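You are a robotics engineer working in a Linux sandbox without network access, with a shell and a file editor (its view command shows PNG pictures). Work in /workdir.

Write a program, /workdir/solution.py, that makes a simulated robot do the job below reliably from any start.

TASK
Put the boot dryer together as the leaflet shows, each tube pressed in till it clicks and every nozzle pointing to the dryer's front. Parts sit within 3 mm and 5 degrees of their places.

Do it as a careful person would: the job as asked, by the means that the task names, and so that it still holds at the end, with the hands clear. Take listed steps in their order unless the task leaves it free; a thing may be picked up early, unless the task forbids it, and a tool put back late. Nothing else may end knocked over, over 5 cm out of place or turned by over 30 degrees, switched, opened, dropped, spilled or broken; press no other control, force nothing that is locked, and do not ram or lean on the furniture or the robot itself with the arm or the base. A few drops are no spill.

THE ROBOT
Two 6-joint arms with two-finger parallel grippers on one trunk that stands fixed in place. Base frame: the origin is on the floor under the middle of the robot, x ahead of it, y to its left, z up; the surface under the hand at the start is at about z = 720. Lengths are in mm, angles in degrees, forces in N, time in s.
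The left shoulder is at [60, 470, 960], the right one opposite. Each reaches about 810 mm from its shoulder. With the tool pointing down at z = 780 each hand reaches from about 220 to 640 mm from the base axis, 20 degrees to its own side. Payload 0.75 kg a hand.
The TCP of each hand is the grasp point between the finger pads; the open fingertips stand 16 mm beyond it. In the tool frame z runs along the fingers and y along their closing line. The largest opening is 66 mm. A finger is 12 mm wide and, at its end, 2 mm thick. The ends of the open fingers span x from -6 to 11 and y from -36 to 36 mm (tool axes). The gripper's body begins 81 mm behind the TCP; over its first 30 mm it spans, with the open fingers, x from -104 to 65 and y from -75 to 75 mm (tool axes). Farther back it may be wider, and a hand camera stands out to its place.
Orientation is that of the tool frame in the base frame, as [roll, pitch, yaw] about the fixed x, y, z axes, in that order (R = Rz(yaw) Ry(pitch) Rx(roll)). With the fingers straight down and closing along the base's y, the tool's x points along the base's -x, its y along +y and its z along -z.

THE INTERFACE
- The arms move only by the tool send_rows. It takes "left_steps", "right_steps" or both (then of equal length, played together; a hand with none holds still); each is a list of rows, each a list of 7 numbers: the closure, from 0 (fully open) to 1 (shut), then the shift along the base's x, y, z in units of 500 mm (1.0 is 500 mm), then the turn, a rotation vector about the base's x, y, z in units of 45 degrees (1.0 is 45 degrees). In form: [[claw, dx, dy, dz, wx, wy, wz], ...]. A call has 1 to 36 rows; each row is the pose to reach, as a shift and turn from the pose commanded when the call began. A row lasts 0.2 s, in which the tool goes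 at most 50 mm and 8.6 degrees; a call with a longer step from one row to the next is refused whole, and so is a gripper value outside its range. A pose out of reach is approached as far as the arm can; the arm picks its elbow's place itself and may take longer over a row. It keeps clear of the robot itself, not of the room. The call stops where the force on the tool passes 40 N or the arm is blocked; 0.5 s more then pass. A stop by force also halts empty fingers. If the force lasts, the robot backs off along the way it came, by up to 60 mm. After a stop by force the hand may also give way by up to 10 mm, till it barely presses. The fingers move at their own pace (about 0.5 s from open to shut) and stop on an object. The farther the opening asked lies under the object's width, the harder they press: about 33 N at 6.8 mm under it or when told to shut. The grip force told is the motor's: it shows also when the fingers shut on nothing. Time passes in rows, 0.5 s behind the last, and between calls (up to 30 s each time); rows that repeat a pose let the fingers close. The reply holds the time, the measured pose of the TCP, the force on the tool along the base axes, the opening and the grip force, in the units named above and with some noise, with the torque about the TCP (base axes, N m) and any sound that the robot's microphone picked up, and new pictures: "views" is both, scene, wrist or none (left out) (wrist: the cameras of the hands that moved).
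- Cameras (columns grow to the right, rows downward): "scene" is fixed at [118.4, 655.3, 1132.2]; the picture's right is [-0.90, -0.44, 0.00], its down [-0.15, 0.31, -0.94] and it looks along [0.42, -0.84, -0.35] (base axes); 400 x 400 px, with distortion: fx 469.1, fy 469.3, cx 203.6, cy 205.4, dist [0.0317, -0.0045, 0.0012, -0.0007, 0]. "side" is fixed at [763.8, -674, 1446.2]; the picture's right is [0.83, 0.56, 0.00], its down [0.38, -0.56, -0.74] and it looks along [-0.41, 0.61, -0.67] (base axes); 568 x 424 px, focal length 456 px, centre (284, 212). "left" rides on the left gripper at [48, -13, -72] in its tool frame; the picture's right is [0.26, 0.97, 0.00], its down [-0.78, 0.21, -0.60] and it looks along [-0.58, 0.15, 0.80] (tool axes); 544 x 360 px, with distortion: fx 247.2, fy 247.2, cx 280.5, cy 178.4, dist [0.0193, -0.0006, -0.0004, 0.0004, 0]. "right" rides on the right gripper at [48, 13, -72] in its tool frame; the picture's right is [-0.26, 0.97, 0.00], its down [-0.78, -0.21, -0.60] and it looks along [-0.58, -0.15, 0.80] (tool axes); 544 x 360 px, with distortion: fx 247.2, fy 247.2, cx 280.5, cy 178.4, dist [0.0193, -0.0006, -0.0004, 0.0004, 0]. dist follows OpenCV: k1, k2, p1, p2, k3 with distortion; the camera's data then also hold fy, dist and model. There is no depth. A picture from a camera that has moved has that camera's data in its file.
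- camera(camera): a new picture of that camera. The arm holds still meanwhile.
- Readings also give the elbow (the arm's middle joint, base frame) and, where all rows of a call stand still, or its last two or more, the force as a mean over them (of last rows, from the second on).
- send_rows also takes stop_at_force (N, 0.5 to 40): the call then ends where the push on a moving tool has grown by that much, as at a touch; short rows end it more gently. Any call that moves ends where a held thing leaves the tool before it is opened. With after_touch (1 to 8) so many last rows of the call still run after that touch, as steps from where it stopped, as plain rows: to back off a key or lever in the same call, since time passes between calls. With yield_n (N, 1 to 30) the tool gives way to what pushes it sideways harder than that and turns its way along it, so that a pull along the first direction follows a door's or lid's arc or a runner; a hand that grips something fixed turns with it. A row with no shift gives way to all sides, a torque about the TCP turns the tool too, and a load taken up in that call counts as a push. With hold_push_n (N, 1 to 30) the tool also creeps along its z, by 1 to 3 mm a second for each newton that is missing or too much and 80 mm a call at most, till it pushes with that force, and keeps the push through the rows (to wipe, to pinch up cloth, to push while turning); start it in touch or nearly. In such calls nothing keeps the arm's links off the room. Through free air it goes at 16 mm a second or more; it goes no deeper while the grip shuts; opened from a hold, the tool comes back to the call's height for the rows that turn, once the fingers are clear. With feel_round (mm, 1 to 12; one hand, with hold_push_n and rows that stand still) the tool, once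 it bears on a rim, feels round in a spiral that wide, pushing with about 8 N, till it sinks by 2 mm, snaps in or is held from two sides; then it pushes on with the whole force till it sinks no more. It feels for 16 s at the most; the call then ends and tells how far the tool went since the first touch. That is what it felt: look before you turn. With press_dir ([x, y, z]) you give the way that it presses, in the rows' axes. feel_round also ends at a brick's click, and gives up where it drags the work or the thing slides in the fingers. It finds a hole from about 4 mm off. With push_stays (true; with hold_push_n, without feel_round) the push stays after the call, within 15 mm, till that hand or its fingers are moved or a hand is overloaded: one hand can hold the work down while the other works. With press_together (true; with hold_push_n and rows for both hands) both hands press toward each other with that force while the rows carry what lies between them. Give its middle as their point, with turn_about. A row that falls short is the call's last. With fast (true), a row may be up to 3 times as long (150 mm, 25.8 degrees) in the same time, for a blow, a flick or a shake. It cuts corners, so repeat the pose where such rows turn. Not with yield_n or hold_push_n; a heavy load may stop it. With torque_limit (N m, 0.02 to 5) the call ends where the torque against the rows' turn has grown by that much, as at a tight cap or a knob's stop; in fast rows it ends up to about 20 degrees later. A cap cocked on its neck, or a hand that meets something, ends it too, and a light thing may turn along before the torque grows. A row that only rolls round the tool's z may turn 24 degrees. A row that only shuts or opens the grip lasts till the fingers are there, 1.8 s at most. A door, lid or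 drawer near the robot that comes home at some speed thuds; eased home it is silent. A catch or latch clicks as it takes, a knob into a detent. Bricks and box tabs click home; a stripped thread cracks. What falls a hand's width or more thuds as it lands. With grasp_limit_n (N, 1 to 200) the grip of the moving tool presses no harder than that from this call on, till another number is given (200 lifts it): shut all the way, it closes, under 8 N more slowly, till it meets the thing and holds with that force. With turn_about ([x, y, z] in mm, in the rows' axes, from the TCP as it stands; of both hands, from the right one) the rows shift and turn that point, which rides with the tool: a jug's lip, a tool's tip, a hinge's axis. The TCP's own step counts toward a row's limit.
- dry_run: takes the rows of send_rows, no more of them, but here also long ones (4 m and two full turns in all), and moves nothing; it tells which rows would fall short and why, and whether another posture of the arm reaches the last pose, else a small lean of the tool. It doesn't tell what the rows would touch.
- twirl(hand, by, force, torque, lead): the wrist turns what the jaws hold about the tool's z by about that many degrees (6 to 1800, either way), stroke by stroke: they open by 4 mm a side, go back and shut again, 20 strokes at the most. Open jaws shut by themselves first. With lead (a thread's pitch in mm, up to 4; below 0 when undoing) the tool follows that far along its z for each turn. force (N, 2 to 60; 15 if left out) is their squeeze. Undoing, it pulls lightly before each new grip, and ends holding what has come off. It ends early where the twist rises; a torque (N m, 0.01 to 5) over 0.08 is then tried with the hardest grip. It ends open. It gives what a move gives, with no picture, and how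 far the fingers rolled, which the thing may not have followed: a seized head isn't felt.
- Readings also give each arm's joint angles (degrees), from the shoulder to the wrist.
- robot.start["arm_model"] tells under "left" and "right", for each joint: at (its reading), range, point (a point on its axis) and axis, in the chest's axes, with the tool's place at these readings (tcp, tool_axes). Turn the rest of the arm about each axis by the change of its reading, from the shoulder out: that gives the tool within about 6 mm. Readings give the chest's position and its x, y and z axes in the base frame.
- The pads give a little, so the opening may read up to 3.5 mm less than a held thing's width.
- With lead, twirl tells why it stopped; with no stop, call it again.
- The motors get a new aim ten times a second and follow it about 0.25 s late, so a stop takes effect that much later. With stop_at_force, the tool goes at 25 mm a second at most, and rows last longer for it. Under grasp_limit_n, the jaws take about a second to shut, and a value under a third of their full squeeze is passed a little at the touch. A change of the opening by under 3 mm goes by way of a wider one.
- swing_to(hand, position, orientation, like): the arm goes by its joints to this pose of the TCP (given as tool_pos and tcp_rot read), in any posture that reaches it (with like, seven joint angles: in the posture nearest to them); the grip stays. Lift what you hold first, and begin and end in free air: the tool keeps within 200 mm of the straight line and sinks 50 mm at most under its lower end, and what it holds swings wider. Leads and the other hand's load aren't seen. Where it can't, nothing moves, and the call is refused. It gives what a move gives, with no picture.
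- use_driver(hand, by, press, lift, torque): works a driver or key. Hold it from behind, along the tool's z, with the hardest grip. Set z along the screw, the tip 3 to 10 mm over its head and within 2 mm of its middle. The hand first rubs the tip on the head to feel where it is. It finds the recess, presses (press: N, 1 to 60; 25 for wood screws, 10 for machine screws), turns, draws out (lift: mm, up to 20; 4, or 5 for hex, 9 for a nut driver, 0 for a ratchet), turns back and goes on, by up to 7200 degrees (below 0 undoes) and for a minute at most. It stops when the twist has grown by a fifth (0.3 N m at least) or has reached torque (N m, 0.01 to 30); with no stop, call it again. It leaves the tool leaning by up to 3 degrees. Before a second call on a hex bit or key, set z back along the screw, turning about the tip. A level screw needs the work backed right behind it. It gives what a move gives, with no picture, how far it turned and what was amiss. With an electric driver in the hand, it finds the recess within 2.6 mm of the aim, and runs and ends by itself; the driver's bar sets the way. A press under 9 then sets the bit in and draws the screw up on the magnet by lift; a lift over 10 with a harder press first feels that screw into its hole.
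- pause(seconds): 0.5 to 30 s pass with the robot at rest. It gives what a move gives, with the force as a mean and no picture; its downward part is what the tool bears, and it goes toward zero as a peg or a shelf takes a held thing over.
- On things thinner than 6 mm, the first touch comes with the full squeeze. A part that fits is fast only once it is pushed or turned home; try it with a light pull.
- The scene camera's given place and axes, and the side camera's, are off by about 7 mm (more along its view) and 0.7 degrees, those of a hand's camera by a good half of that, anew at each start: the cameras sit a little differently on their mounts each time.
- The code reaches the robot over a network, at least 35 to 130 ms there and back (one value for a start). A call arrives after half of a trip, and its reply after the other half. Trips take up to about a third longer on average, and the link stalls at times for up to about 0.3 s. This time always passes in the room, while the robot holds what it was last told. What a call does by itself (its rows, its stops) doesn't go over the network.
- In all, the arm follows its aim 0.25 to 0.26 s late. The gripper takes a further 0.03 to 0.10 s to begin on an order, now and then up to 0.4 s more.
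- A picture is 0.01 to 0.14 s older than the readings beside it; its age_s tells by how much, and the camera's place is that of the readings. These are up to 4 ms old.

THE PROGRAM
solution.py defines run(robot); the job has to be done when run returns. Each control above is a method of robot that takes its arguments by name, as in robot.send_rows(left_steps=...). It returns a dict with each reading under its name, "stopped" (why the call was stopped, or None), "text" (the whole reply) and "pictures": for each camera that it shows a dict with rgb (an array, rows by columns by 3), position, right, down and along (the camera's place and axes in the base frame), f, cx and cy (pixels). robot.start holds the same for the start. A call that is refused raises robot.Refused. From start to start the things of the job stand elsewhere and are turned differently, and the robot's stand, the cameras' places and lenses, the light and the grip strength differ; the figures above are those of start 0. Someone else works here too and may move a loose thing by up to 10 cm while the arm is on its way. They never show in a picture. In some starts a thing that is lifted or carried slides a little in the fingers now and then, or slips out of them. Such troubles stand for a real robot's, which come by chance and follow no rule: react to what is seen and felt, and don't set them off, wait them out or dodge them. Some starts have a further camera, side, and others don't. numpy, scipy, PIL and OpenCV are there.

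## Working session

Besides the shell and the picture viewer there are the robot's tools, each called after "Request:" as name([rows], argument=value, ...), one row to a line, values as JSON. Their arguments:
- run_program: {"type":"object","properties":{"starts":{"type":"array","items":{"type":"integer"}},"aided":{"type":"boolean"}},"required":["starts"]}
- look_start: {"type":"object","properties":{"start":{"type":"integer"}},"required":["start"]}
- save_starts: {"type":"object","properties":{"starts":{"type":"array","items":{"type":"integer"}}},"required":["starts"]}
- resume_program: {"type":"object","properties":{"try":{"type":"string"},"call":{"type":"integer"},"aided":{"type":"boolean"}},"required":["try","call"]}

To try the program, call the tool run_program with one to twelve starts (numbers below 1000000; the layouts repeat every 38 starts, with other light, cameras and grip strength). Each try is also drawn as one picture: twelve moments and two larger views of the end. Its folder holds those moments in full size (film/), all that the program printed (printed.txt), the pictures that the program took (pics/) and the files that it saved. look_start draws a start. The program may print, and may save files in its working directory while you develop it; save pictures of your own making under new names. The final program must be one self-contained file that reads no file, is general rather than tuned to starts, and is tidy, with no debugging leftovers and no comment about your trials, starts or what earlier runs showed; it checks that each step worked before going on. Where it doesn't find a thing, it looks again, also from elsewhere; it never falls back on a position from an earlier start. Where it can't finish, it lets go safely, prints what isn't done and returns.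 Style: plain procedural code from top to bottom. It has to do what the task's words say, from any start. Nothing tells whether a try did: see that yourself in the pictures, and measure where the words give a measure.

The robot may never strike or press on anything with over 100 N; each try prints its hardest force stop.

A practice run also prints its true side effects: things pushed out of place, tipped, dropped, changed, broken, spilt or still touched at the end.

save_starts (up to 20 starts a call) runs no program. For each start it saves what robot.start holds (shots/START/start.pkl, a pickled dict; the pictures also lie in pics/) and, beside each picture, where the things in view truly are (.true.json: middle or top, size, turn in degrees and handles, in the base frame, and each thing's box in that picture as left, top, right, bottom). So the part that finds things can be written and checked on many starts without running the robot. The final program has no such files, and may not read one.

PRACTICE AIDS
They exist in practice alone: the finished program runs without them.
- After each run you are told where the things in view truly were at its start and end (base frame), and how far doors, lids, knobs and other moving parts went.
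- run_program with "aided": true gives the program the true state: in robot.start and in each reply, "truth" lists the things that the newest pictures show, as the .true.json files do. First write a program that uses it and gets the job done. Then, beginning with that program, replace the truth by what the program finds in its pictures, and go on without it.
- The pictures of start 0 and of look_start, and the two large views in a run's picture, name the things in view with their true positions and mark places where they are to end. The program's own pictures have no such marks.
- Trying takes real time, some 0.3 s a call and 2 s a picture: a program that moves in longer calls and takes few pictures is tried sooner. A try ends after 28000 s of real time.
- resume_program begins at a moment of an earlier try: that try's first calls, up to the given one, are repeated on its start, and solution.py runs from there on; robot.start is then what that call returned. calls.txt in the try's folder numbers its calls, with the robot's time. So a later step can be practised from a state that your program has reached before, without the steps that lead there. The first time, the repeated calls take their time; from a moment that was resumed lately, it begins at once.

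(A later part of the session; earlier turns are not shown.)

```bash
cd /workdir; cat src/e_motion.py src/f_plan.py
```

```text
# ---------------------------------------------------------------- moving

PARKED = np.array([0.0, -35, 110, 0, 90, 0])
LIFTS = np.array([(0, -up, fold * up, 0, 0, 0) for up in (0, 6, 12, 20, 30, 45) for fold in (0, 0.5, 1) if up or not fold])
HIGH = 230          # a hand at this height passes over all loose parts, wherever they stand


def send(hand, rows, **options):
    rows = [[ARMS[hand]["claw"], *(row[:3] / 500).tolist(), *(row[3:] / 45).tolist()] for row in rows]
    return note(NOW["robot"].send_rows(**{hand + "_steps": rows}, **options))


def set_claw(hand, claw):
    ARMS[hand]["claw"] = float(claw)
    send(hand, [np.zeros(6)] * 3)


def shortened(rows):
    """The rows, with any step that a row may not take cut down to what it may."""
    done = [np.zeros(6)]
    for row in rows:
        step = row - done[-1]
        done.append(done[-1] + step / max(1, norm(step[:3]) / 48, norm(step[3:]) / 8.2))
    return done[1:]


def follow(hand, corners, pace=1.0):
    """Leads the joints through these readings, aiming each ahead by the band in which friction holds it.

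    Returns whether the arm went all the way.
    """
    arm, path = ARMS[hand], []
    for a, b in zip([read_joints(hand), *corners], corners):
        probes = chain(hand, np.linspace(a, b, 5))[3]
        steps = 4 * np.array([difference(*pair) for pair in zip(probes[1:], probes)])
        size = max(norm(steps[:, :3], axis=1).max() / 30, norm(steps[:, 3:], axis=1).max() / 6, np.abs(b - a).max() / 9)
        path += list(np.linspace(a, b, int(size / pace) + 2)[1:])
    for first in range(0, len(path), 34):
        start, slack, rows = read_tool(hand), arm["slack"], []
        q = begun = read_joints(hand)
        behind = jacobian(hand, q) @ slack
        for step in path[first:first + 34]:
            band = dead_band(hand, step)
            slack = np.clip(slack + 10 * (step - q), -band, band)
            q = step
            rows.append(difference(chain(hand, q)[3], start) + jacobian(hand, q) @ slack - behind)
        reply = send(hand, shortened(rows + rows[-1:]))
        stuck = np.abs(read_joints(hand) - begun) < 0.1
        arm["slack"] = np.clip(slack + stuck * (q - read_joints(hand)), -band, band)
        if reply["stopped"]:
            return False
    return True


def go_straight(hand, goal, pace=1.0):
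    """Leads the tool along a straight line; returns False where the arm can't do that or is stopped."""
    start = true_tool(hand)
    way = difference(goal, start)
    shares = np.linspace(0, 1, int(max(norm(way[:3]) / 12, norm(way[3:]) / 4)) + 2)
    path = true_posture(hand, np.array([moved(start, way * share) for share in shares]))
    if joint_room(path).min() < min(joint_room(path[0]), 0) - 3 or np.abs(np.diff(path, axis=0)).max() > 50:
        return False
    return follow(hand, path[1:], pace)


def settle(hand, goal, within):
    """Goes straight to a pose of the tool and corrects till it is there; returns whether it came near."""
    for _ in range(4):
        off = difference(goal, true_tool(hand))
        if max(norm(off[:3]), norm(off[3:])) < within:
            break
        if not go_straight(hand, goal, 0.6):
            return False
    return norm(difference(goal, true_tool(hand))[:3]) < within + 4


def way_cost(hand, a, b, solids, least):
    """The length of the joints' straight way from a to b, the more the nearer it passes to things."""
    length = (np.abs(b - a) * (1, 1, 0.8, 0.3, 0.45, 0.2)).max()
    gap = clearance(hand, np.linspace(a, b, int(length / 1.2) + 2), solids, read_opening(hand), ARMS[hand]["holds"])
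    return np.inf if gap.min() < least else length * (1 + 30 * ((1 - gap / 40) ** 3).mean())


def clear_way(hand, end):
    """Joint readings that lead up, across and down to the end without touching anything, or None."""
    start, solids, load = read_joints(hand), room_solids(), ARMS[hand]["holds"]
    least = min(TIGHT, clearance(hand, np.array([start, end]), solids, read_opening(hand), load).min() - 2)
    low_way = load or norm(difference(true_tool(hand, end), true_tool(hand))[:3]) < 60
    choices = []
    for q in (start, end):
        vias = [via for via in q + LIFTS if joint_room(via) >= min(0, joint_room(q))]
        choices.append([(way_cost(hand, q, via, solids, least) + (0 if low_way else max(HIGH - true_tool(hand, via)[2, 3], 0)), via)
                        for via in vias])
    best, way = np.inf, None
    for cost, a, b in sorted(((up + down, a, b) for up, a in choices[0] for down, b in choices[1]), key=lambda pair: pair[0]):
        if cost + abs(b[0] - a[0]) < best:
            cost += way_cost(hand, a, b, solids, least)
            if cost < best:
                best, way = cost, [a, b, end]
    return way


def park(hand):
    if np.abs(read_joints(hand) - PARKED).max() < 5:
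        return True
    way = clear_way(hand, PARKED)
    return way is not None and follow(hand, way)


def travel(hand, goal):
    """Parks the other arm and brings the tool round everything to a pose; returns whether it got there."""
    end = true_posture(hand, goal)
    way = clear_way(hand, end) if joint_room(end) > 0 else None
    if way is None or not park(other_hand(hand)) or not follow(hand, way[:2]):
        return False
    if np.abs(way[1] - end).max() > 1:
        look(hand)
    end = true_posture(hand, goal)
    return joint_room(end) > -3 and follow(hand, [end])

# ---------------------------------------------------------------- choosing how to take a part and where to set it

YAWS = np.arange(0, 360, 10)
STAND_OFF, RAISE = 65, 40           # how far the hand backs off a part, and lifts it out of its seat
REGRIP = 5                          # the cost of setting a part down and taking it anew


def pointing(azimuth, tilt, at, depth=6):
    """The tool's pose with a point between its pads and its fingers tilted from straight down toward an azimuth."""
    return frame(about_z(azimuth) @ about_y(180 - tilt), at) @ frame(at=(-3, 0, -depth))


def finger_gap(points, opening):
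    """The distance of points in the tool's frame from the fingers, apart from their pads."""
    x, y, z = np.moveaxis(points, -1, 0)
    y = np.abs(y) - opening / 2
    return np.max([np.abs(x - 1) - np.interp(z, (-40, 16), (22, 7)), np.interp(z, (-72, -40, 16), (6.5, 4.6, 0)) - y,
                   y - np.interp(z, (-40, 16), (27, 2)), 5 * (z + 8)], axis=0)


def grips_on(kind):
    """Poses of the tool in a part's frame (styles, azimuths, 4, 4) and what speaks against each.

    A good grip is low, touches the part with the pads alone, and lets the camera see its foot.
    """
    heights, depths = (np.arange(36, TUBE_LENGTH[kind] - 10, 14), [6]) if kind in TUBE_LENGTH else ((24.5, 28), (6, 10))
    styles = grid(heights, np.arange(0, 91, 10), depths)
    tools = np.vstack([pointing(YAWS, tilt, height * UP, depth) for height, tilt, depth in styles])
    skin = place(inv(tools), np.vstack([ring(section) for section in SECTIONS[kind]]))
    palm = np.min([solid_gap(skin - box.mean(1), np.ptp(box, axis=1) / 2, 0).min(1) for box in PALM], axis=0)
    fingers = np.minimum(finger_gap(skin, 2 * RADIUS), finger_gap(skin, 66) - 1).min(1)
    sight = gaps(tools, np.linspace((48, 0, -72, 0), (24, 0, -30, 0), 5), SOLIDS[kind])
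    cost = np.where((palm < 4) | (fingers < -2), np.inf, 2 * np.maximum(1 - palm / 14, 0) + np.maximum(1 - fingers / 1.5, 0))
    cost += np.clip(2 - sight / 5, 0, 5) + np.clip((place(inv(tools), [-4 * UP])[:, 0, 0] - 30) / 20, 0, 1.5)
    cost = cost.reshape(len(styles), -1) + styles[:, :1] / 60 + (styles[:, 2:] - 6) / 10
    usable = np.isfinite(cost).any(1)
    return tools.reshape(len(styles), -1, 4, 4)[usable], cost[usable]


GRIPS = {kind: grips_on(kind) for kind in SECTIONS}


def pose_costs(hand, tools, solids, opening=66, load=None):
    """What speaks against each pose of the tool: joints near their limits and things near the hand."""
    q = true_posture(hand, tools)
    room = np.minimum(q - JOINT_LOW, JOINT_HIGH - q)
    cost = np.where(room.min(1) < 3, np.inf, 3 * (np.maximum(1 - room / (15, 12, 40, 25, 28, 25), 0) ** 2).sum(1))
    reached = np.isfinite(cost)
    gap = clearance(hand, q[reached], solids, opening, load)
    cost[reached] += np.where(gap < TIGHT, np.inf, 3 * np.maximum(1 - gap / ROOMY, 0) ** 2)
    return cost


def work_costs(hand, tools, solids):
    """What speaks against taking or leaving a part at each pose, with the ways in from behind and from above."""
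    flat = tools.reshape(-1, 4, 4)
    cost = pose_costs(hand, flat, solids)
    for way, opening in ((backed(flat, STAND_OFF), 66), (shifted(flat, RAISE * UP), 2 * RADIUS), (backed(flat, STAND_OFF / 2), 66)):
        fine = np.isfinite(cost)
        cost[fine] += 0.4 * pose_costs(hand, way[fine], solids, opening)
    return cost.reshape(tools.shape[:-2])


def grip_costs(kind, pose, solids):
    return np.array([work_costs(hand, pose @ GRIPS[kind][0], solids) for hand in SIDE])


def seat_pose(seat):
    """Where a part's foot is when it sits there. A seat is the thing it is on, a point on that, and its depth."""
    return frame(about_z(heading(THINGS[1]["pose"][:3, 0])), place(seat["on"]["pose"], seat["at"]))


def socket_seat(at):
    return dict(on=THINGS[1], at=(*at, SOCKET_TOP - SPIGOT), depth=SPIGOT, clicks=True)


def tube_seat(tube):
    return dict(on=tube, at=(0, 0, TUBE_LENGTH[tube["kind"]] - SPIGOT), depth=SPIGOT, clicks=False)


def spare_seats(kind):
    """Where a part can be set down to be taken anew: tubes in front of the base, nozzles in holders or on tubes."""
    if kind in TUBE_LENGTH:
        return [dict(on=THINGS[0], at=(-135, y, 0), depth=0, clicks=False) for y in (-120, -60, 0, 60, 120)]
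    return ([dict(on=THINGS[0], at=(*at, 2.5), depth=HOLDER_TOP - 2.5, clicks=False) for at in HOLDERS]
            + [tube_seat(tube) for tube in THINGS if tube["state"] == "fast"])


def turned_poses(seat):
    return seat_pose(seat) @ frame(about_z(YAWS))


def finishing_costs(part, seats):
    """What it costs to bring the part to the first seat: from each seat and yaw, and held in each grip."""
    kind, solids = part["kind"], room_solids(part)
    own = np.array([np.where(gaps(turned_poses(seat), part_balls(kind, above=44), solids) < 4, np.inf, 0) for seat in seats])
    tables = [grip_costs(kind, seat_pose(seat), solids) if np.isfinite(free).any() else np.full((2, *GRIPS[kind][1].shape), np.inf)
              for seat, free in zip(seats, own)]
    tables = np.array([[np.roll(table, -k, -1) for k in range(len(YAWS))] for table in tables])
    standing = np.full(own.shape, np.inf)
    standing[0, :len(YAWS) if kind in TUBE_LENGTH else 1] = 0
    for _ in range(3):
        held = (tables + (standing + own)[..., None, None, None]).min((0, 1)) + GRIPS[kind][1]
        standing = np.minimum(standing, (tables + held).min((2, 3, 4)) + REGRIP)
    return standing + own, held


def plan_move(part, goal):
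    """The cheapest first grip on the way to the goal, with the seats where the part may be set down next."""
    kind = part["kind"]
    taking = grip_costs(kind, part["pose"], room_solids(part))
    taking += np.random.default_rng(part["failures"]).random(taking.shape) * min(part["failures"], 3)
    for seats in ([goal], [goal] + [seat for seat in spare_seats(kind) if norm(seat_pose(seat) - seat_pose(goal)) > 1]):
        standing, held = finishing_costs(part, seats)
        total = taking + held
        if total.min() < REGRIP + 3:
            break
    hand, style, azimuth = np.unravel_index(total.argmin(), total.shape)
    return dict(cost=total.min(), part=part, hand=list(SIDE)[hand], tool=GRIPS[kind][0][style, azimuth], seats=seats, standing=standing)


def choose_seat(hand, plan):
    """The seat and yaw that suit the part as it now lies in the hand, or None."""
    tools = np.array([turned_poses(seat) for seat in plan["seats"]]) @ inv(plan["part"]["grip"])
    cost = plan["standing"] + work_costs(hand, tools, room_solids())
    seat, yaw = np.unravel_index(cost.argmin(), cost.shape)
    return (plan["seats"][seat], YAWS[yaw]) if np.isfinite(cost.min()) else None
```

```bash
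cd /workdir; cat src/g_find.py
```

```text
# ---------------------------------------------------------------- finding the board and the parts

TABLE_HEIGHT = 720
MESH["board and base"] = join([MESH["board"], MESH["base"]])
LYING = {"long": [about_y(90)], "short": [about_y(90)],
         "orange": [about((1, 0, 0), 90), about((1, 0, 0), -90), about_y(-65)],
         "teal": [about((1, 0, 0), 90), about((1, 0, 0), -90), about_y(-73)]}
SPOTS = [(0, 270, -75), (0, 270, -15), (0, -270, 75), (0, -270, 15), (-120, 130, -40), (-120, -130, 40), (0, 0, 0),
         (-130, 330, -40), (-130, -330, 40), (90, 130, -20), (90, -130, 20), (0, 430, 0), (0, -430, 0)]     # x, y, azimuth


def shift_scores(view, kind, pose, shifts, blur, count=70):
    """How well a thing's outline lies on a picture's edges, for each of many shifts of its pose."""
    pose = view["camera"] @ pose
    line = outline(view, MESH[kind], pose, 4.0)
    line = subset(line, ~hidden_by(line["at"] + 0.4 * line["out"], MESH[kind], pose))
    some = subset(line, slice(None, None, len(line["at"]) // count + 1))
    points = some["at"] + (shifts @ view["camera"][:3, :3].T)[:, None]
    return edge_scores(view, points, some["along"], blur) / max(len(some["at"]), 1)


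def fit_pose(views, kind, pose, doubt, others=()):
    """Fits one thing to pictures whose cameras are known. Returns its pose and each picture's match and size."""
    start, prior = pose, inv(doubt)
    for reach in (4, 3, 2, 1.5, 1.2, 1):
        known, pull, quality = prior.copy(), -prior @ untwist(inv(start) @ pose), []
        for view in views:
            seen = view["camera"] @ pose
            line, = seen_outlines(view, [(kind, seen)], [(thing["kind"], view["camera"] @ thing["pose"]) for thing in others])
            offset, weight = match_edges(view, line, reach)
            motion = pixel_motion(view, line, seen)
            known += (motion.T * weight * EDGE_WEIGHT) @ motion
            pull += (motion.T * weight * EDGE_WEIGHT) @ offset
            quality.append((weight.sum(), len(weight)))
        pose = pose @ twist(np.linalg.solve(known, pull))
    return pose, np.array(quality)


def board_in(picture):
    """The board's pose in the robot's frame as one picture shows it, and how well it matches there."""
    view = dict(make_view(picture), camera=inv(camera_pose(picture)))
    shifts = grid(np.arange(-70, 71, 7), np.arange(-70, 71, 7), [0])
    guesses = [frame(about_z(yaw), (x, y, TABLE_HEIGHT + MAT_OVER_TABLE))
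               for x, y, yaw in grid((330, 470, 610), (-210, -70, 70, 210), np.arange(-30, 31, 3))]
    scores = np.array([shift_scores(view, "board and base", pose, shifts, 3, 250) for pose in guesses])
    fits = [fit_pose([view], "board and base", shifted(guesses[k], shifts[scores[k].argmax()]), spread(12, 12, 8, 1, 1, 2))
            for k in np.argsort(-scores.max(1))[:5]]
    pose, ((matched, count),) = max(fits, key=lambda fit: fit[1][0, 0] / (fit[1][0, 1] + 100))
    return pose, matched / (count + 100)


def find_board():
    """Finds the board with one camera after another, then again with the hands raised; returns whether it did."""
    pictures = NOW["reply"]["pictures"]
    for swivel in (None, 30, 55):
        if swivel:
            for hand in SIDE:
                follow(hand, [np.r_[read_joints(hand)[0], PARKED[1:]], PARKED])
            follow("right", [PARKED + (swivel, 15, 0, 0, -15, 0)])
            pictures = {name: note(NOW["robot"].camera(camera=name))["pictures"][name] for name in pictures}
        for name in [name for name in ("side", "scene", "right", "left") if name in pictures]:
            pose, match = board_in(pictures[name])
            if match > 0.45:
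                NOW["stand"] = inv(frame(about_z(heading(pose[:3, 0])), (*pose[:2, 3], TABLE_HEIGHT + MAT_OVER_TABLE)))
                return True
    return False


def colour_share(view, kind, points):
    """How many of these points (..., points, 3) show a nozzle's colour; tubes and base have none to go by."""
    red, green, blue = np.moveaxis(view["level"][pixel_index(view, project(view, points @ view["camera"][:3, :3].T + view["camera"][:3, 3]))], -1, 0)
    shown = (red - green > 0.36) & (green - blue > 0.3) if kind == "orange" else (green - red > 0.4) & (np.abs(green - blue) < 0.25)
    return shown.mean(-1) if kind in NOZZLE_BEND else np.ones(shown.shape[:-1])


def floor_height(points):
    on_mat = (np.abs(points[:, :2] - MAT_MIDDLE) < np.add(MAT_HALF, 5)).all(1)
    on_base = (np.abs(place(inv(THINGS[1]["pose"]), points)[:, :2]) < BASE_HALF).all(1) & (THINGS[1]["state"] != "lost")
    return np.where(on_base, BASE_TOP, np.where(on_mat, 0, -MAT_OVER_TABLE))


def seated_guesses(kind):
    """Pairs of a pose and shifts of it, for the places that are made for a thing: pegs, sockets, holders, tubes."""
    if kind in NOZZLE_BEND:
        poses = [seat_pose(seat) @ frame(about_z(yaw)) for seat in spare_seats(kind) for yaw in range(0, 360, 15)]
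    elif kind in TUBE_LENGTH:
        poses = [frame(at=(*at, 0)) for at in PEGS] + [seat_pose(socket_seat(at)) for at in SOCKETS[kind]]
    else:
        poses = [np.eye(4)]
    return [(pose, np.zeros((1, 3))) for pose in poses]


def loose_guesses(kind, views):
    """Pairs of a pose and shifts of it, for every way in which a thing may stand or lie where these pictures look."""
    if kind == "base":
        shifts = grid(np.arange(-60, 61, 5), np.arange(-60, 61, 5), [0])
        return [(frame(about_z(yaw), (x, y, 0)), shifts) for x, y, yaw in grid((-60, 60), (-60, 60), np.arange(-45, 46, 3))]
    yaws = range(0, 360, 15 if kind in NOZZLE_BEND else 8)
    turns = [about_z(yaw) @ lying for lying in LYING[kind] for yaw in yaws]
    turns += [about_z(yaw) for yaw in (yaws if kind in NOZZLE_BEND else [0])]
    guesses = []
    for cell in grid(np.arange(-200, 141, 110), np.arange(-440, 441, 110), [0]):
        spots = cell + grid(np.arange(-55, 55, 5), np.arange(-55, 55, 5), [0.0])
        spots[:, 2] = floor_height(spots)
        middles = spots[:, None] + [20 * UP, 40 * UP]
        spots = spots[np.sum([colour_share(view, kind, middles) * in_sight(view, place(view["camera"], spots + 20 * UP))
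                              for view in views], axis=0) > 0]
        for rotation in turns if len(spots) else []:
            middle, low = rotation @ SECTIONS[kind][:, 0].mean(0), (MESH[kind]["points"] @ rotation[2]).min()
            guesses.append((frame(rotation, spots.mean(0) - [*middle[:2], low]), spots - spots.mean(0)))
    return guesses


def unexplained(view):
    """The view without the edges that belong to known things."""
    taken = np.zeros(view["blind"].shape, np.uint8)
    for line in seen_outlines(view, [(thing["kind"], view["camera"] @ thing["pose"]) for thing in known_things()]):
        taken[pixel_index(view, project(view, line["at"]))] = 1
    return dict(view, maps={}, blind=view["blind"] | (cv2.dilate(taken, np.ones((5, 5))) > 0))


def core_of(kind):
    """Points along the middle of a thing."""
    return SECTIONS[kind][1::2, 0] if kind in SECTIONS else np.zeros((1, 3))


def stands_free(kind, pose):
    solids = [solid for thing in known_things()[1:] for solid in solids_of(thing)]
    return kind == "base" or gaps(pose[None], np.c_[core_of(kind), np.full(len(core_of(kind)), 8)], solids)[0] > 0


def fit_guesses(views, masked, kind, guesses):
    """Fits the most promising guesses, no more than three at one place; returns each one's match, kind and pose."""
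    core, ranked, finds = core_of(kind), [], []
    for pose, shifts in guesses:
        points = place(pose, core) + shifts[:, None]
        scores = np.zeros(len(shifts))
        for view in [view for view in masked if in_sight(view, place(view["camera"], points.reshape(-1, 3))).any()]:
            scores += shift_scores(view, kind, pose, shifts, 2) + 0.5 * colour_share(view, kind, points) * (kind in NOZZLE_BEND)
        ranked.append((scores.max(), shifted(pose, shifts[scores.argmax()])))
    for _, pose in sorted(ranked, key=lambda pair: -pair[0])[:80]:
        near = sum(norm(place(pose, core).mean(0) - place(other, core).mean(0)) < 40 for _, _, other in finds)
        if near < 3 and len(finds) < 8 and stands_free(kind, pose):
            pose, quality = fit_pose(views, kind, pose, loose_doubt(kind, 4), known_things())
            colour = max(colour_share(view, kind, place(pose, core)) for view in views)
            finds.append((quality[:, 0].sum() / (quality[:, 1].sum() + 15) * min(1, 2 * colour), kind, pose))
    return finds


def loose_doubt(kind, size):
    """The uncertainty of a thing's pose that is known to about so many mm; the base stays flat on the mat."""
    return size ** 2 * (spread(1, 1, 0.05, 0.025, 0.025, 0.4) if kind == "base" else spread(1, 1, 0.6, 1, 1, 2))


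def lost_things(*kinds):
    return [thing for thing in THINGS if thing["state"] == "lost" and (thing["kind"] in kinds or not kinds)]


def find_lost(views, anywhere):
    """Seeks the lost things in these pictures, in their usual places or anywhere, and takes the surest first."""
    for group in (["base"], NOZZLE_BEND, TUBE_LENGTH):
        masked = [unexplained(view) for view in views] if lost_things(*group) else []
        finds = [find for kind in group if lost_things(kind)
                 for find in fit_guesses(views, masked, kind, loose_guesses(kind, views) if anywhere else seated_guesses(kind))]
        for match, kind, pose in sorted(finds, key=lambda find: -find[0] * (1.15 if find[1] == "long" else 1)):
            if match > 0.5 and lost_things(kind) and stands_free(kind, pose):
                found = lost_things(kind)[0]
                for part in THINGS:
                    if kind == "base" and part["state"] in ("fast", "fitted"):
                        part["pose"] = pose @ inv(found["pose"]) @ part["pose"]
                found.update(pose=pose, state="loose", doubt=loose_doubt(kind, 1.5))


def look_over(spot, azimuth, distance=330):
    """Takes a picture of a point from above, with whichever hand does that best; returns the view or None."""
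    options = []
    for hand, tilt in [(hand, tilt) for hand in SIDE for tilt in (0, 15, 30, 45)]:
        tools = pointing(YAWS, tilt, spot) @ frame(at=distance * about_y(-20)[:, 2] * -1 + (-45, 0, 78))
        costs = pose_costs(hand, tools, room_solids(), load=ARMS[hand]["holds"]) + tilt / 15 + np.abs(wrapped(YAWS - azimuth)) / 30
        options.append((costs.min() + 2 * (spot[1] * SIDE[hand] > 0) + 20 * bool(ARMS[hand]["holds"]), hand, tools[costs.argmin()]))
    cost, hand, tool = min(options, key=lambda option: option[0])
    return look(hand) if np.isfinite(cost) and travel(hand, tool) else None


def survey(spots, least):
    """Looks over one spot after another, at least so many, till nothing is lost; returns whether that is so."""
    views = []
    for count, (x, y, azimuth) in enumerate(spots, 1):
        view = look_over(np.array([x, y, 30.0]), azimuth)
        views += [view] if view else []
        if views and count >= least:
            find_lost(views[-4:], anywhere=False)
            find_lost(views[-least:], anywhere=True)
            if not lost_things():
                return True
    return False


def seek_lost():
    """Looks for what is lost, first round the place where it was last seen."""
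    x, y, _ = lost_things()[0]["pose"][:3, 3]
    azimuth = heading(np.array([x, y]) - place(NOW["stand"], shoulder("left" if y > 0 else "right"))[:2])
    return survey([(x, y, azimuth - 35), (x, y, azimuth + 35)] + sorted(SPOTS, key=lambda spot: np.hypot(spot[0] - x, spot[1] - y)), 2)
```

```bash
cd /workdir; cat src/h_job.py; cat dev/harness.py dev/replay.py
```

```text
# ---------------------------------------------------------------- taking a part and setting it in


def is_there(view, thing):
    """Whether a standing thing matches the picture just taken, if need be after fitting it anew."""
    for size in (3, 8):
        if thing["count"] > 50 and thing["match"] < 0.55:
            refit(view, thing, loose_doubt(thing["kind"], size))
    return thing["count"] <= 50 or thing["match"] > FAIR_MATCH


def holding(hand):
    return 30 < read_opening(hand) < 43 and ARMS[hand]["claw"] == 1


def slide_doubt(part):
    """How a held part can move between the pads: along its axis, across it, round the closing line and round its axis."""
    closing, pads = inv(part["grip"])[:3, 1], inv(part["grip"])[:3, 3]
    ways = np.array([np.r_[10 * UP, 0, 0, 0], np.r_[2 * np.cross(closing, UP), 0, 0, 0],
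                     7 * np.r_[np.radians(np.cross(pads, closing)), closing], np.r_[0, 0, 0, 10 * UP] * (part["kind"] in NOZZLE_BEND)])
    return ways.T @ ways + spread(*[0.4] * 6)


def check_load(hand, freedom):
    """Sees how the held part lies in the fingers now. Returns the view, or None if the part has left the hand."""
    if not holding(hand):
        return None
    part = ARMS[hand]["holds"]
    part["doubt"] = part["doubt"] + spread(0.7, 0.7, 1, 1, 1, 1) * freedom ** 2
    view = look(hand)
    for width, enough in ((1, max(0.66, part["best"] - 0.08)), (1, 0.6), (2, 0.55)):
        if part["match"] < enough:
            refit(view, part, slide_doubt(part) * width ** 2)
    part["best"] = part["match"]
    return view if holding(hand) else None


def let_go(hand):
    """Opens the hand, backs it off and sees where the part stands."""
    part = ARMS[hand]["holds"]
    part.update(pose=true_tool(hand) @ part["grip"], state="loose" if holding(hand) else "lost", doubt=loose_doubt(part["kind"], 2))
    ARMS[hand]["holds"] = None
    set_claw(hand, 0)
    if not go_straight(hand, backed(true_tool(hand), STAND_OFF), 0.6):
        go_straight(hand, shifted(true_tool(hand), RAISE * UP), 0.6)
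    if part["state"] == "loose" and not is_there(look(hand), part):
        part["state"] = "lost"


def load_pose(hand):
    return true_tool(hand) @ ARMS[hand]["holds"]["grip"]


def lift(hand):
    """Draws the held part straight up out of its seat; returns whether the hand still holds it."""
    clear = load_pose(hand)[2, 3] + RAISE
    for _ in range(3):
        missing = clear - load_pose(hand)[2, 3]
        if missing > 10:
            go_straight(hand, shifted(true_tool(hand), missing * UP), 0.3)
            if not check_load(hand, 1.5):
                return False
    return True


def grasp(plan):
    """Closes the hand on the part, watching it on the way in; returns whether the hand holds it."""
    hand, part = plan["hand"], plan["part"]
    if not travel(hand, backed(part["pose"] @ plan["tool"], STAND_OFF)):
        return False
    for back, within in ((STAND_OFF, 6), (STAND_OFF / 2, 4), (0, 2.5)):
        reached = settle(hand, backed(part["pose"] @ plan["tool"], back), within)
        if not is_there(look(hand), part):
            part["state"] = "lost"
        if not reached or part["state"] == "lost":
            go_straight(hand, backed(true_tool(hand), STAND_OFF - back), 0.6)
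            return False
    settle(hand, part["pose"] @ plan["tool"], 2.5)
    set_claw(hand, 1)
    part.update(grip=inv(true_tool(hand)) @ part["pose"], state="held", best=0)
    ARMS[hand]["holds"] = part
    return check_load(hand, 2) is not None


def tool_over(hand, seat, yaw, height):
    """The tool's pose that holds the part upright, with this yaw, so high over its place on the seat."""
    return seat_pose(seat) @ frame(about_z(yaw), height * UP) @ inv(ARMS[hand]["holds"]["grip"])


def offset_from(seat, pose):
    return place(inv(seat_pose(seat)), pose[:3, 3])


def load_height(hand, seat):
    return offset_from(seat, load_pose(hand))[2]


def hover(hand, seat, yaw):
    """Brings the held part's foot down to just over the seat's rim, by sight; returns whether it is there."""
    part = ARMS[hand]["holds"]
    planned = part["grip"]
    if not travel(hand, tool_over(hand, seat, yaw, RAISE + 10)):
        return False
    for heights in ([], [22], [16, 12]):
        for height in heights:
            if not go_straight(hand, tool_over(hand, seat, yaw, seat["depth"] + height), 0.5):
                return False
        view = check_load(hand, 0.5 if heights else 1.5)
        if view is None or np.abs(difference(part["grip"], planned)).max() > 5:
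            return False
        if seat["on"]["kind"] != "board" and not is_there(view, seat["on"]) and not part["checked"]:
            THINGS[1]["state"], part["checked"] = "lost", True
            return False
    return True


def lower(hand, seat, yaw):
    """Lowers the held part in small steps till it clicks or goes no deeper; over the rim, each step corrects its aim.

    The lag is how far the part has stayed behind the steps; the soft joints press the harder the greater it is.
    """
    clicks, lag = NOW["clicks"], 0
    while holding(hand) and NOW["clicks"] == clicks:
        height = load_height(hand, seat)
        if lag > (14 if seat["clicks"] and height < 8 else 6) or height < -30:
            break
        touching = height < seat["depth"] - 2 or lag > 3
        went = go_straight(hand, shifted(true_tool(hand), -3 * UP) if touching else tool_over(hand, seat, yaw, height - 3))
        lag = max(lag + 2 - (height - load_height(hand, seat)), 0)
        if not went:
            break
    if lag > 2:
        send(hand, [np.r_[1.5 * lag * UP, 0, 0, 0]])


def is_in(hand, seat, clicks):
    """Whether the held part is home: a tube has clicked since the count was taken, anything else is seen to be down."""
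    return NOW["clicks"] > clicks if seat["clicks"] else check_load(hand, 1.5) is not None and load_height(hand, seat) < 5


def insert(hand, seat, yaw):
    """Sets the held part into its seat, feeling round for the hole if it lands on the rim; returns whether it is in."""
    clicks = NOW["clicks"]
    lower(hand, seat, yaw)
    if is_in(hand, seat, clicks):
        return True
    if holding(hand) and seat["depth"]:
        send(hand, [np.zeros(6)] * 3, hold_push_n=10, feel_round=4, press_dir=[0, 0, -1])
    return is_in(hand, seat, clicks)


def set_down(plan):
    """Carries the held part to its goal, or to a seat on the way there; returns the seat that it is in, or None."""
    hand, part = plan["hand"], plan["part"]
    part["checked"] = False
    for attempt in range(8):
        if not holding(hand) or (lost_things("base") and not seek_lost()):
            break
        if attempt == 5 or choose_seat(hand, plan) is None:
            seats = spare_seats(part["kind"])
            plan = dict(plan, seats=seats, standing=finishing_costs(part, plan["seats"][:1] + seats)[0][1:])
        choice = choose_seat(hand, plan)
        if choice is None:
            break
        if hover(hand, *choice):
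            if insert(hand, *choice):
                return choice[0]
            lift(hand)
    return None


def put_back(hand):
    """Lowers the held part where it was taken, till it rests."""
    part = ARMS[hand]["holds"]
    if holding(hand) and travel(hand, shifted(part["pose"], RAISE * UP) @ inv(part["grip"])):
        lower(hand, dict(on=THINGS[0], at=part["pose"][:3, 3], depth=np.inf, clicks=False), 0)


def move_part(plan):
    """Takes the part, sets it down and lets it go; returns the seat that it was set in, or None."""
    hand, seat = plan["hand"], None
    if grasp(plan) and lift(hand):
        seat = set_down(plan)
        if seat is None:
            put_back(hand)
    if ARMS[hand]["holds"]:
        let_go(hand)
    return seat


# ---------------------------------------------------------------- the job


def sits_right(part, seat, within):
    """Whether a part stands upright in its seat and, if it is a nozzle, points to the front within so many degrees."""
    turned = abs(heading((inv(seat_pose(seat)) @ part["pose"])[:3, 0])) if part["kind"] in NOZZLE_BEND else 0
    return part["state"] != "lost" and norm(offset_from(seat, part["pose"])) < 3 and lean(part["pose"]) < 4 and turned < within


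def fill(seat, kind):
    """Brings a part of this kind into the seat; returns that part, or None."""
    for _ in range(10):
        if lost_things():
            seek_lost()
        parts = [part for part in THINGS if part["kind"] == kind and part["state"] == "loose"]
        parts = [part for part in parts if norm(offset_from(seat, part["pose"])) < 25] or parts
        plan = min((plan_move(part, seat) for part in parts), key=lambda plan: plan["cost"], default=None)
        if plan is None or not np.isfinite(plan["cost"]):
            return None
        part = plan["part"]
        reached = move_part(plan)
        if reached is seat and seat["clicks"]:
            part.update(state="fast", pose=seat_pose(seat))
            return part
        if reached is seat and sits_right(part, seat, 2.5):
            part["state"] = "fitted"
            return part
        part["failures"] += reached is None
    return None


def begin(robot):
    """Finds the board, calibrates both hands' cameras and finds the parts; returns whether the board was found."""
    NOW.update(robot=robot, reply=robot.start, clicks=0)
    for hand in SIDE:
        set_up_arm(hand)
        ARMS[hand]["mount"], _ = calibrate_mount(hand, make_view(robot.start["pictures"][hand]))
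    if not find_board():
        return False
    THINGS[:] = [dict(kind=kind, pose=np.eye(4), state="lost", failures=0) for kind in ["board", "base", *SECTIONS, *SECTIONS]]
    THINGS[0].update(state="loose", doubt=spread(*[0.001] * 6))
    THINGS[1].update(state="loose", doubt=loose_doubt("base", 0.5))
    survey(SPOTS, 4)
    return True


def run(robot):
    if not begin(robot):
        print("Not done: the work board was not found, so nothing was put together.")
        return
    for tube_kind, nozzle_kind in (("long", "orange"), ("short", "teal")):
        tubes = [fill(socket_seat(at), tube_kind) for at in SOCKETS[tube_kind][::-1]]
        if None in tubes:
            print("Not done:", tube_kind)
            break
        nozzles = [fill(tube_seat(tube), nozzle_kind) for tube in tubes[::-1]]
        if None in nozzles:
            print("Not done:", nozzle_kind)
            break
    for azimuth in (-40, 40):
        look_over(np.array([0, 0, 170.0]), azimuth, 280)
    for hand in SIDE:
        park(hand)
"""Dev only: logs every call, picture and step of a run."""
import pickle,time,copy,traceback,numpy as np,cv2,ctypes
cv2.setNumThreads(1)
import scipy.linalg
    for fn in ('scipy_openblas_set_num_threads64_','scipy_openblas_set_num_threads','openblas_set_num_threads'):
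        try: getattr(ctypes.CDLL(lib),fn)(1)
        except Exception: pass
LOG=[];W0=time.time()
T0=time.process_time();np.set_printoptions(suppress=True,linewidth=250,formatter=dict(float=lambda x:f'{x:.1f}'))
def say(*a):
    with open('dbg.txt','a') as f: print(*[round(x,2)+0. if isinstance(x,float) else x for x in a],file=f)
class Spy:
    def __init__(s,robot): s.robot=robot;s.start=robot.start;s.Refused=robot.Refused;s.n=0;s.truth=robot.start.get('truth');s.board=None;s.note()
    def note(s):
        for t in s.truth or []:
            if 'board' in t['name']: s.board=np.array([t['centre'][0]+30,t['centre'][1],731.5])
    def __getattr__(s,name):
        def call(**kw):
            r=getattr(s.robot,name)(**kw);s.n+=1;s.truth=r.get('truth',s.truth);s.note()
            LOG.append((name,kw,{k:v for k,v in r.items() if k not in('pictures','truth','text')}))
            if name=='camera' and 'heard' in r.get('text',''): say('!! camera',r['text'])
            h='left' if 'left_steps' in kw or kw.get('hand')=='left' else 'right'
            if name!='camera' and 't' in r:
                extra=[l for l in r['text'].split('\n') if not l.startswith(('left_','right_','chest','t:')) and 'joints allow' not in l]
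                say(f'    #{s.n} mv',h[0],r['t'],len(kw.get(h+'_steps',[])),np.array(r[h+'_tool_pos']),'F',np.array(r[h+'_force']),'w',r[h+'_grip_width'],'q',np.round(np.delete(r[h+'_joint angles'],2)).astype(int),{k:v for k,v in kw.items() if 'steps' not in k} or '',('!! '+str(extra)) if extra else '')
            return r
        return call
def pose_of(S,t):
    if t['state']!='held': return t['pose']
    h=[h for h in S.SIDE if S.ARMS[h]['holds'] is t][0];return S.true_tool(h)@t['grip']
def err(S,spy,t):
    c=[u for u in spy.truth or [] if t['kind'] in u['name']]
    if not c or spy.board is None or t['kind']=='board': return ''
    P=S.MESH[t['kind']]['points'];pose=pose_of(S,t);m=S.place(pose,(P.min(0)+P.max(0))/2*(1 if t['kind']!='base' else 0)+(0 if t['kind']!='base' else np.array([0,0,37.5])))
    u=min(c,key=lambda u:S.norm(u['centre']-spy.board-m));d=m-(u['centre']-spy.board)
    y=S.wrapped(S.heading(pose[:3,0])-u['yaw']-90)
    return '('+','.join(f'{x:.0f}' for x in d)+(f' y{y:.1f}' if t['kind'] not in S.TUBE_LENGTH else '')+(f" t{S.lean(pose):.0f}/{u['tilt']:.0f}" if u['tilt'] or S.lean(pose)>1 else '')+')'
def overlay(S,view,name):
    arm=S.ARMS[view['hand']];things=S.known_things(view['hand'])
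    lines=S.seen_outlines(view,[(t['kind'],view['mount']@t['grip'] if t is arm['holds'] else view['camera']@t['pose']) for t in things])
    s=1.5;im=cv2.resize(view['rgb'][:,:,::-1],None,fx=s,fy=s,interpolation=cv2.INTER_CUBIC)
    for l in lines:
        for p in S.project(view,l['at']): cv2.circle(im,tuple(int(x) for x in np.round((p+.5)*s-.5)),0,(255,0,255),-1)
    cv2.putText(im,name,(5,530),0,.7,(0,255,0),2);cv2.imwrite(f'ov_{name}.jpg',im,[1,88])
def brief(S,x):
    if isinstance(x,dict):
        if 'kind' in x: return f"{x['kind']}@{x['pose'][:3,3]}"
        if 'clicks' in x: return f"seat{S.seat_pose(x)[:3,3]}"
        if 'tool' in x and 'part' in x:
            T=x['tool'];return f"plan({x['cost']:.1f} {x['hand']} {brief(S,x['part'])} h{T[2,3]:.0f} t{180-S.lean(T):.0f} rel{S.heading(T[:3,2]-T[:3,0]):.0f})"
        return 'view'
    if isinstance(x,(tuple,list)): return '['+' '.join(brief(S,y) for y in x[:2])+']'
    if isinstance(x,np.ndarray) and x.shape==(4,4): return f'{x[:3,3]}y{S.heading(x[:3,0]):.0f}t{S.lean(x):.0f}'
    if isinstance(x,float): return f'{x:.2f}'
    return str(x)
def watch(S,robot):
    spy=Spy(robot);learn=S.learn_from
    def learn2(view):
        h=view['hand'];t0=S.true_tool(h)
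        pickle.dump(dict(view={k:v for k,v in view.items() if k not in('level','slopes','maps','blind','holds','rgb')},jpg=cv2.imencode('.png',view['rgb'])[1],blind=np.packbits(view['blind']),THINGS=S.THINGS,ARMS=S.ARMS,stand=S.NOW['stand'],reply={k:v for k,v in S.NOW['reply'].items() if k!='pictures'},board=spy.board,truth=spy.truth),open(f'st_{spy.n:03d}.pkl','wb'))
        v=learn(view);overlay(S,view,f'{spy.n:03d}')
        say(f'   #{spy.n} look',h[0],'' if v['sure'] else 'UNSURE',S.difference(view['tool'],t0),' '.join(f"{t['kind'][:2]}{'*' if t['state']=='held' else ''}:{t['match']:.2f}/{t['count']}"+(err(S,spy,t) if t['count']>60 else '') for t in S.known_things(h) if t.get('count',0)>15))
        return v
    S.learn_from=learn2
    def wrap(name,before):
        f=getattr(S,name)
        def g(*a,**k):
            args=' '.join(brief(S,x) for x in a if not isinstance(x,(Spy,list)))
            if before: say('>',name,args,'cpu',round(time.process_time()-T0))
            r=f(*a,**k)
            if not before or name in('fill','survey'): say(' <',name,args,'=',brief(S,r),(S.offset_from(a[1],S.load_pose(a[0])) if name in('hover','lower','insert') and S.ARMS[a[0]]['holds'] else ''),(S.offset_from(a[1],a[0]['pose']),round(S.heading(a[0]['pose'][:3,0]),1),round(S.lean(a[0]['pose']),1)) if name=='sits_right' else '')
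            return r
        setattr(S,name,g)
    for n in ('fill','grasp','set_down','survey','let_go','look_over','put_back'): wrap(n,True)
    fg=S.fit_guesses
    def fg2(views,masked,kind,guesses):
        r=fg(views,masked,kind,guesses);say('  finds',kind,len(guesses),'cpu',round(time.process_time()-T0),' '.join(f'{m:.2f}{brief(S,p)}' for m,k,p in sorted(r,key=lambda f:-f[0])[:6]));return r
    S.fit_guesses=fg2
    for n in ('board_in','choose_seat','hover','lower','insert','sits_right'): wrap(n,False)
    for n in ('travel','go_straight','settle','is_there','clear_way','lift','check_load'):
        def wrap2(n=n,f=getattr(S,n)):
            def g(*a,**k):
                r=f(*a,**k)
                if r is None or (isinstance(r,(bool,np.bool_)) and not r): say(' !! FAILED',n,' '.join(brief(S,x) for x in a))
                return r
            setattr(S,n,g)
        wrap2()
    return spy
def main(S,robot):
    try: S.run(watch(S,robot))
    except Exception: say(traceback.format_exc());raise
    finally: say('END cpu',round(time.process_time()-T0),'wall',round(time.time()-W0));pickle.dump(LOG,open('log.pkl','wb'))
import sys,pickle,glob,cv2,numpy as np
sys.path.insert(0,'/workdir/dev')
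import core as S,harness as H
class Spy: pass
def load(run,n,state=True):
    d=pickle.load(open(glob.glob(f'/workdir/runs/{run}*/st_{int(n):03d}.pkl')[0],'rb'))
    if state:
        S.THINGS[:]=d['THINGS'];S.ARMS.update(d['ARMS']);S.NOW.update(stand=d['stand'],reply=d['reply'],clicks=0)
    rgb=cv2.imdecode(d['jpg'],1);v=d['view'];L=v['lens']
    view=S.make_view(dict(rgb=rgb,f=L[0,0],fy=L[1,1],cx=L[0,2],cy=L[1,2]))
    view.update(v);view['blind']=np.unpackbits(d['blind'])[:rgb.shape[0]*rgb.shape[1]].reshape(rgb.shape[:2]).astype(bool)
    view['holds']=d['ARMS'][v['hand']]['holds']
    spy=Spy();spy.truth=d['truth'];spy.board=d['board']
    return view,spy
def line(view,spy):
    return ' '.join(f"{t['kind'][:2]}{'*' if t['state']=='held' else ''}:{t['match']:.2f}/{t['count']}"+(H.err(S,spy,t) if t['count']>60 else '') for t in S.known_things(view['hand']) if t.get('count',0)>15)
```

```bash
cd /workdir; ls runs | tail -30; ls tools; cat tools/seg.sh tools/ov.py tools/zoom.py tools/ins.py; ls runs/013*0/ 2>/dev/null | head -20; df -h /workdir | tail -1
```

```text
003_start23
004_start4
005_start4
005_start9
006_start4
007_start4
007_start9
008_start4
009_start9
010_start15
011_start15
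012_start4
013_start0
013_start1
013_start14
013_start16
013_start17
013_start18
013_start23
013_start29
013_start36
013_start4
013_start7
013_start9
board_test.py
g.py
g2.py
grips.py
ins.py
lock_test.py
mont.py
ov.py
plan_test.py
plot.py
seg.sh
tab.py
zoom.py
# seg.sh RUN FROM TO
awk -v a=$2 -v b=$3 '{ if (match($0,/#[0-9]+/)) n=substr($0,RSTART+1,RLENGTH-1)+0; if (n>=a && n<=b) print }' runs/$1*/dbg.txt | sed -E "s/ *!! \['stops so far: [0-9]+, the hardest at [0-9]+ N'\]//; s/^ +//" | cut -c1-${4:-200}
import sys,cv2,numpy as np,glob
d=sys.argv[1];ims=[cv2.imread(glob.glob(f'runs/{d}*/ov_{int(n):03d}.jpg')[0]) for n in sys.argv[2:]]
if len(ims)%2: ims.append(ims[0]*0)
cv2.imwrite('v/o.jpg',np.vstack([np.hstack(ims[i:i+2]) for i in range(0,len(ims),2)]),[1,92])
import sys;sys.path.insert(0,'/workdir/dev')
from replay import *
from core import *
ims=[]
for a in sys.argv[1:]:
    run,n=a.split(':');v,spy=load(run,n);learn_from(v);print(a,line(v,spy))
    things=known_things(v['hand']);lines=seen_outlines(v,[(t['kind'],v['mount']@t['grip'] if t is v['holds'] else v['camera']@t['pose']) for t in things])
    s=2.6;im=cv2.resize(((v['rgb'][:,:,::-1]/255.)**.7*255).astype(np.uint8),None,fx=s,fy=s,interpolation=cv2.INTER_CUBIC)
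    for l in lines:
        o,w=match_edges(v,l,1.5)
        for p,ww in zip(project(v,l['at']),w): cv2.circle(im,tuple(int(x) for x in np.round((p+.5)*s-.5)),1,(0,255,0) if ww>.4 else (255,0,255),-1)
    ims.append(im[:,int(120*s):int(430*s)])
if len(ims)%2: ims.append(ims[0]*0)
cv2.imwrite('v/o.jpg',np.vstack([np.hstack(ims[i:i+2]) for i in range(0,len(ims),2)]),[1,92])
import sys,re,glob
for f in sorted(glob.glob(f'runs/{sys.argv[1]}*/dbg.txt')):
    print('==',f.split('/')[1]);L=open(f).read().split('\n');plan=''
    for i,l in enumerate(L):
        if l.startswith('> set_down'): plan=re.sub(r'@\[.*\]','',l[16:].split(')')[0])
        if l.startswith(' < hover') and '= True' in l:
            off=[float(x) for x in re.findall(r'\[([^\]]*)\]',l)[-1].split()]
            z0=[m for m in L[:i] if ' mv ' in m][-1];z0=float(re.search(r'\[([^\]]*)\]',z0).group(1).split()[2])
            lk=[m for m in L[:i] if ' look ' in m][-1];held=re.search(r'\w\w\*:\S+( [yt][^ )]*)*\)?',lk).group(0)
            seq=[];j=i+1
            while not L[j].startswith(' < insert') and j<len(L)-1:
                m=L[j]
                if ' mv ' in m:
                    z=float(re.search(r'\[([^\]]*)\]',m).group(1).split()[2]);h=off[2]+z-z0
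                    if h<21: seq.append(('FEEL' if 'feel' in m else '')+f'{h:.0f}'+('!' if 'snap' in m else ''))
                j+=1
            n=re.search(r'#(\d+)',L[i+1]).group(1)
            print(f'#{n:4}',plan,held,'|',' '.join(seq),'|',L[j].split('=')[-1], '' if 'seat[4' in l or 'seat[-4' in l or 'seat[-3' in l else 'SPARE')
calls.txt
dbg.txt
film
film.png
log.pkl
ov_004.jpg
ov_007.jpg
ov_011.jpg
ov_014.jpg
ov_016.jpg
ov_020.jpg
ov_023.jpg
ov_025.jpg
ov_027.jpg
ov_029.jpg
ov_031.jpg
ov_033.jpg
ov_035.jpg
ov_037.jpg
ov_040.jpg
/dev/vda        252G  2.9G   79G   4% /
```

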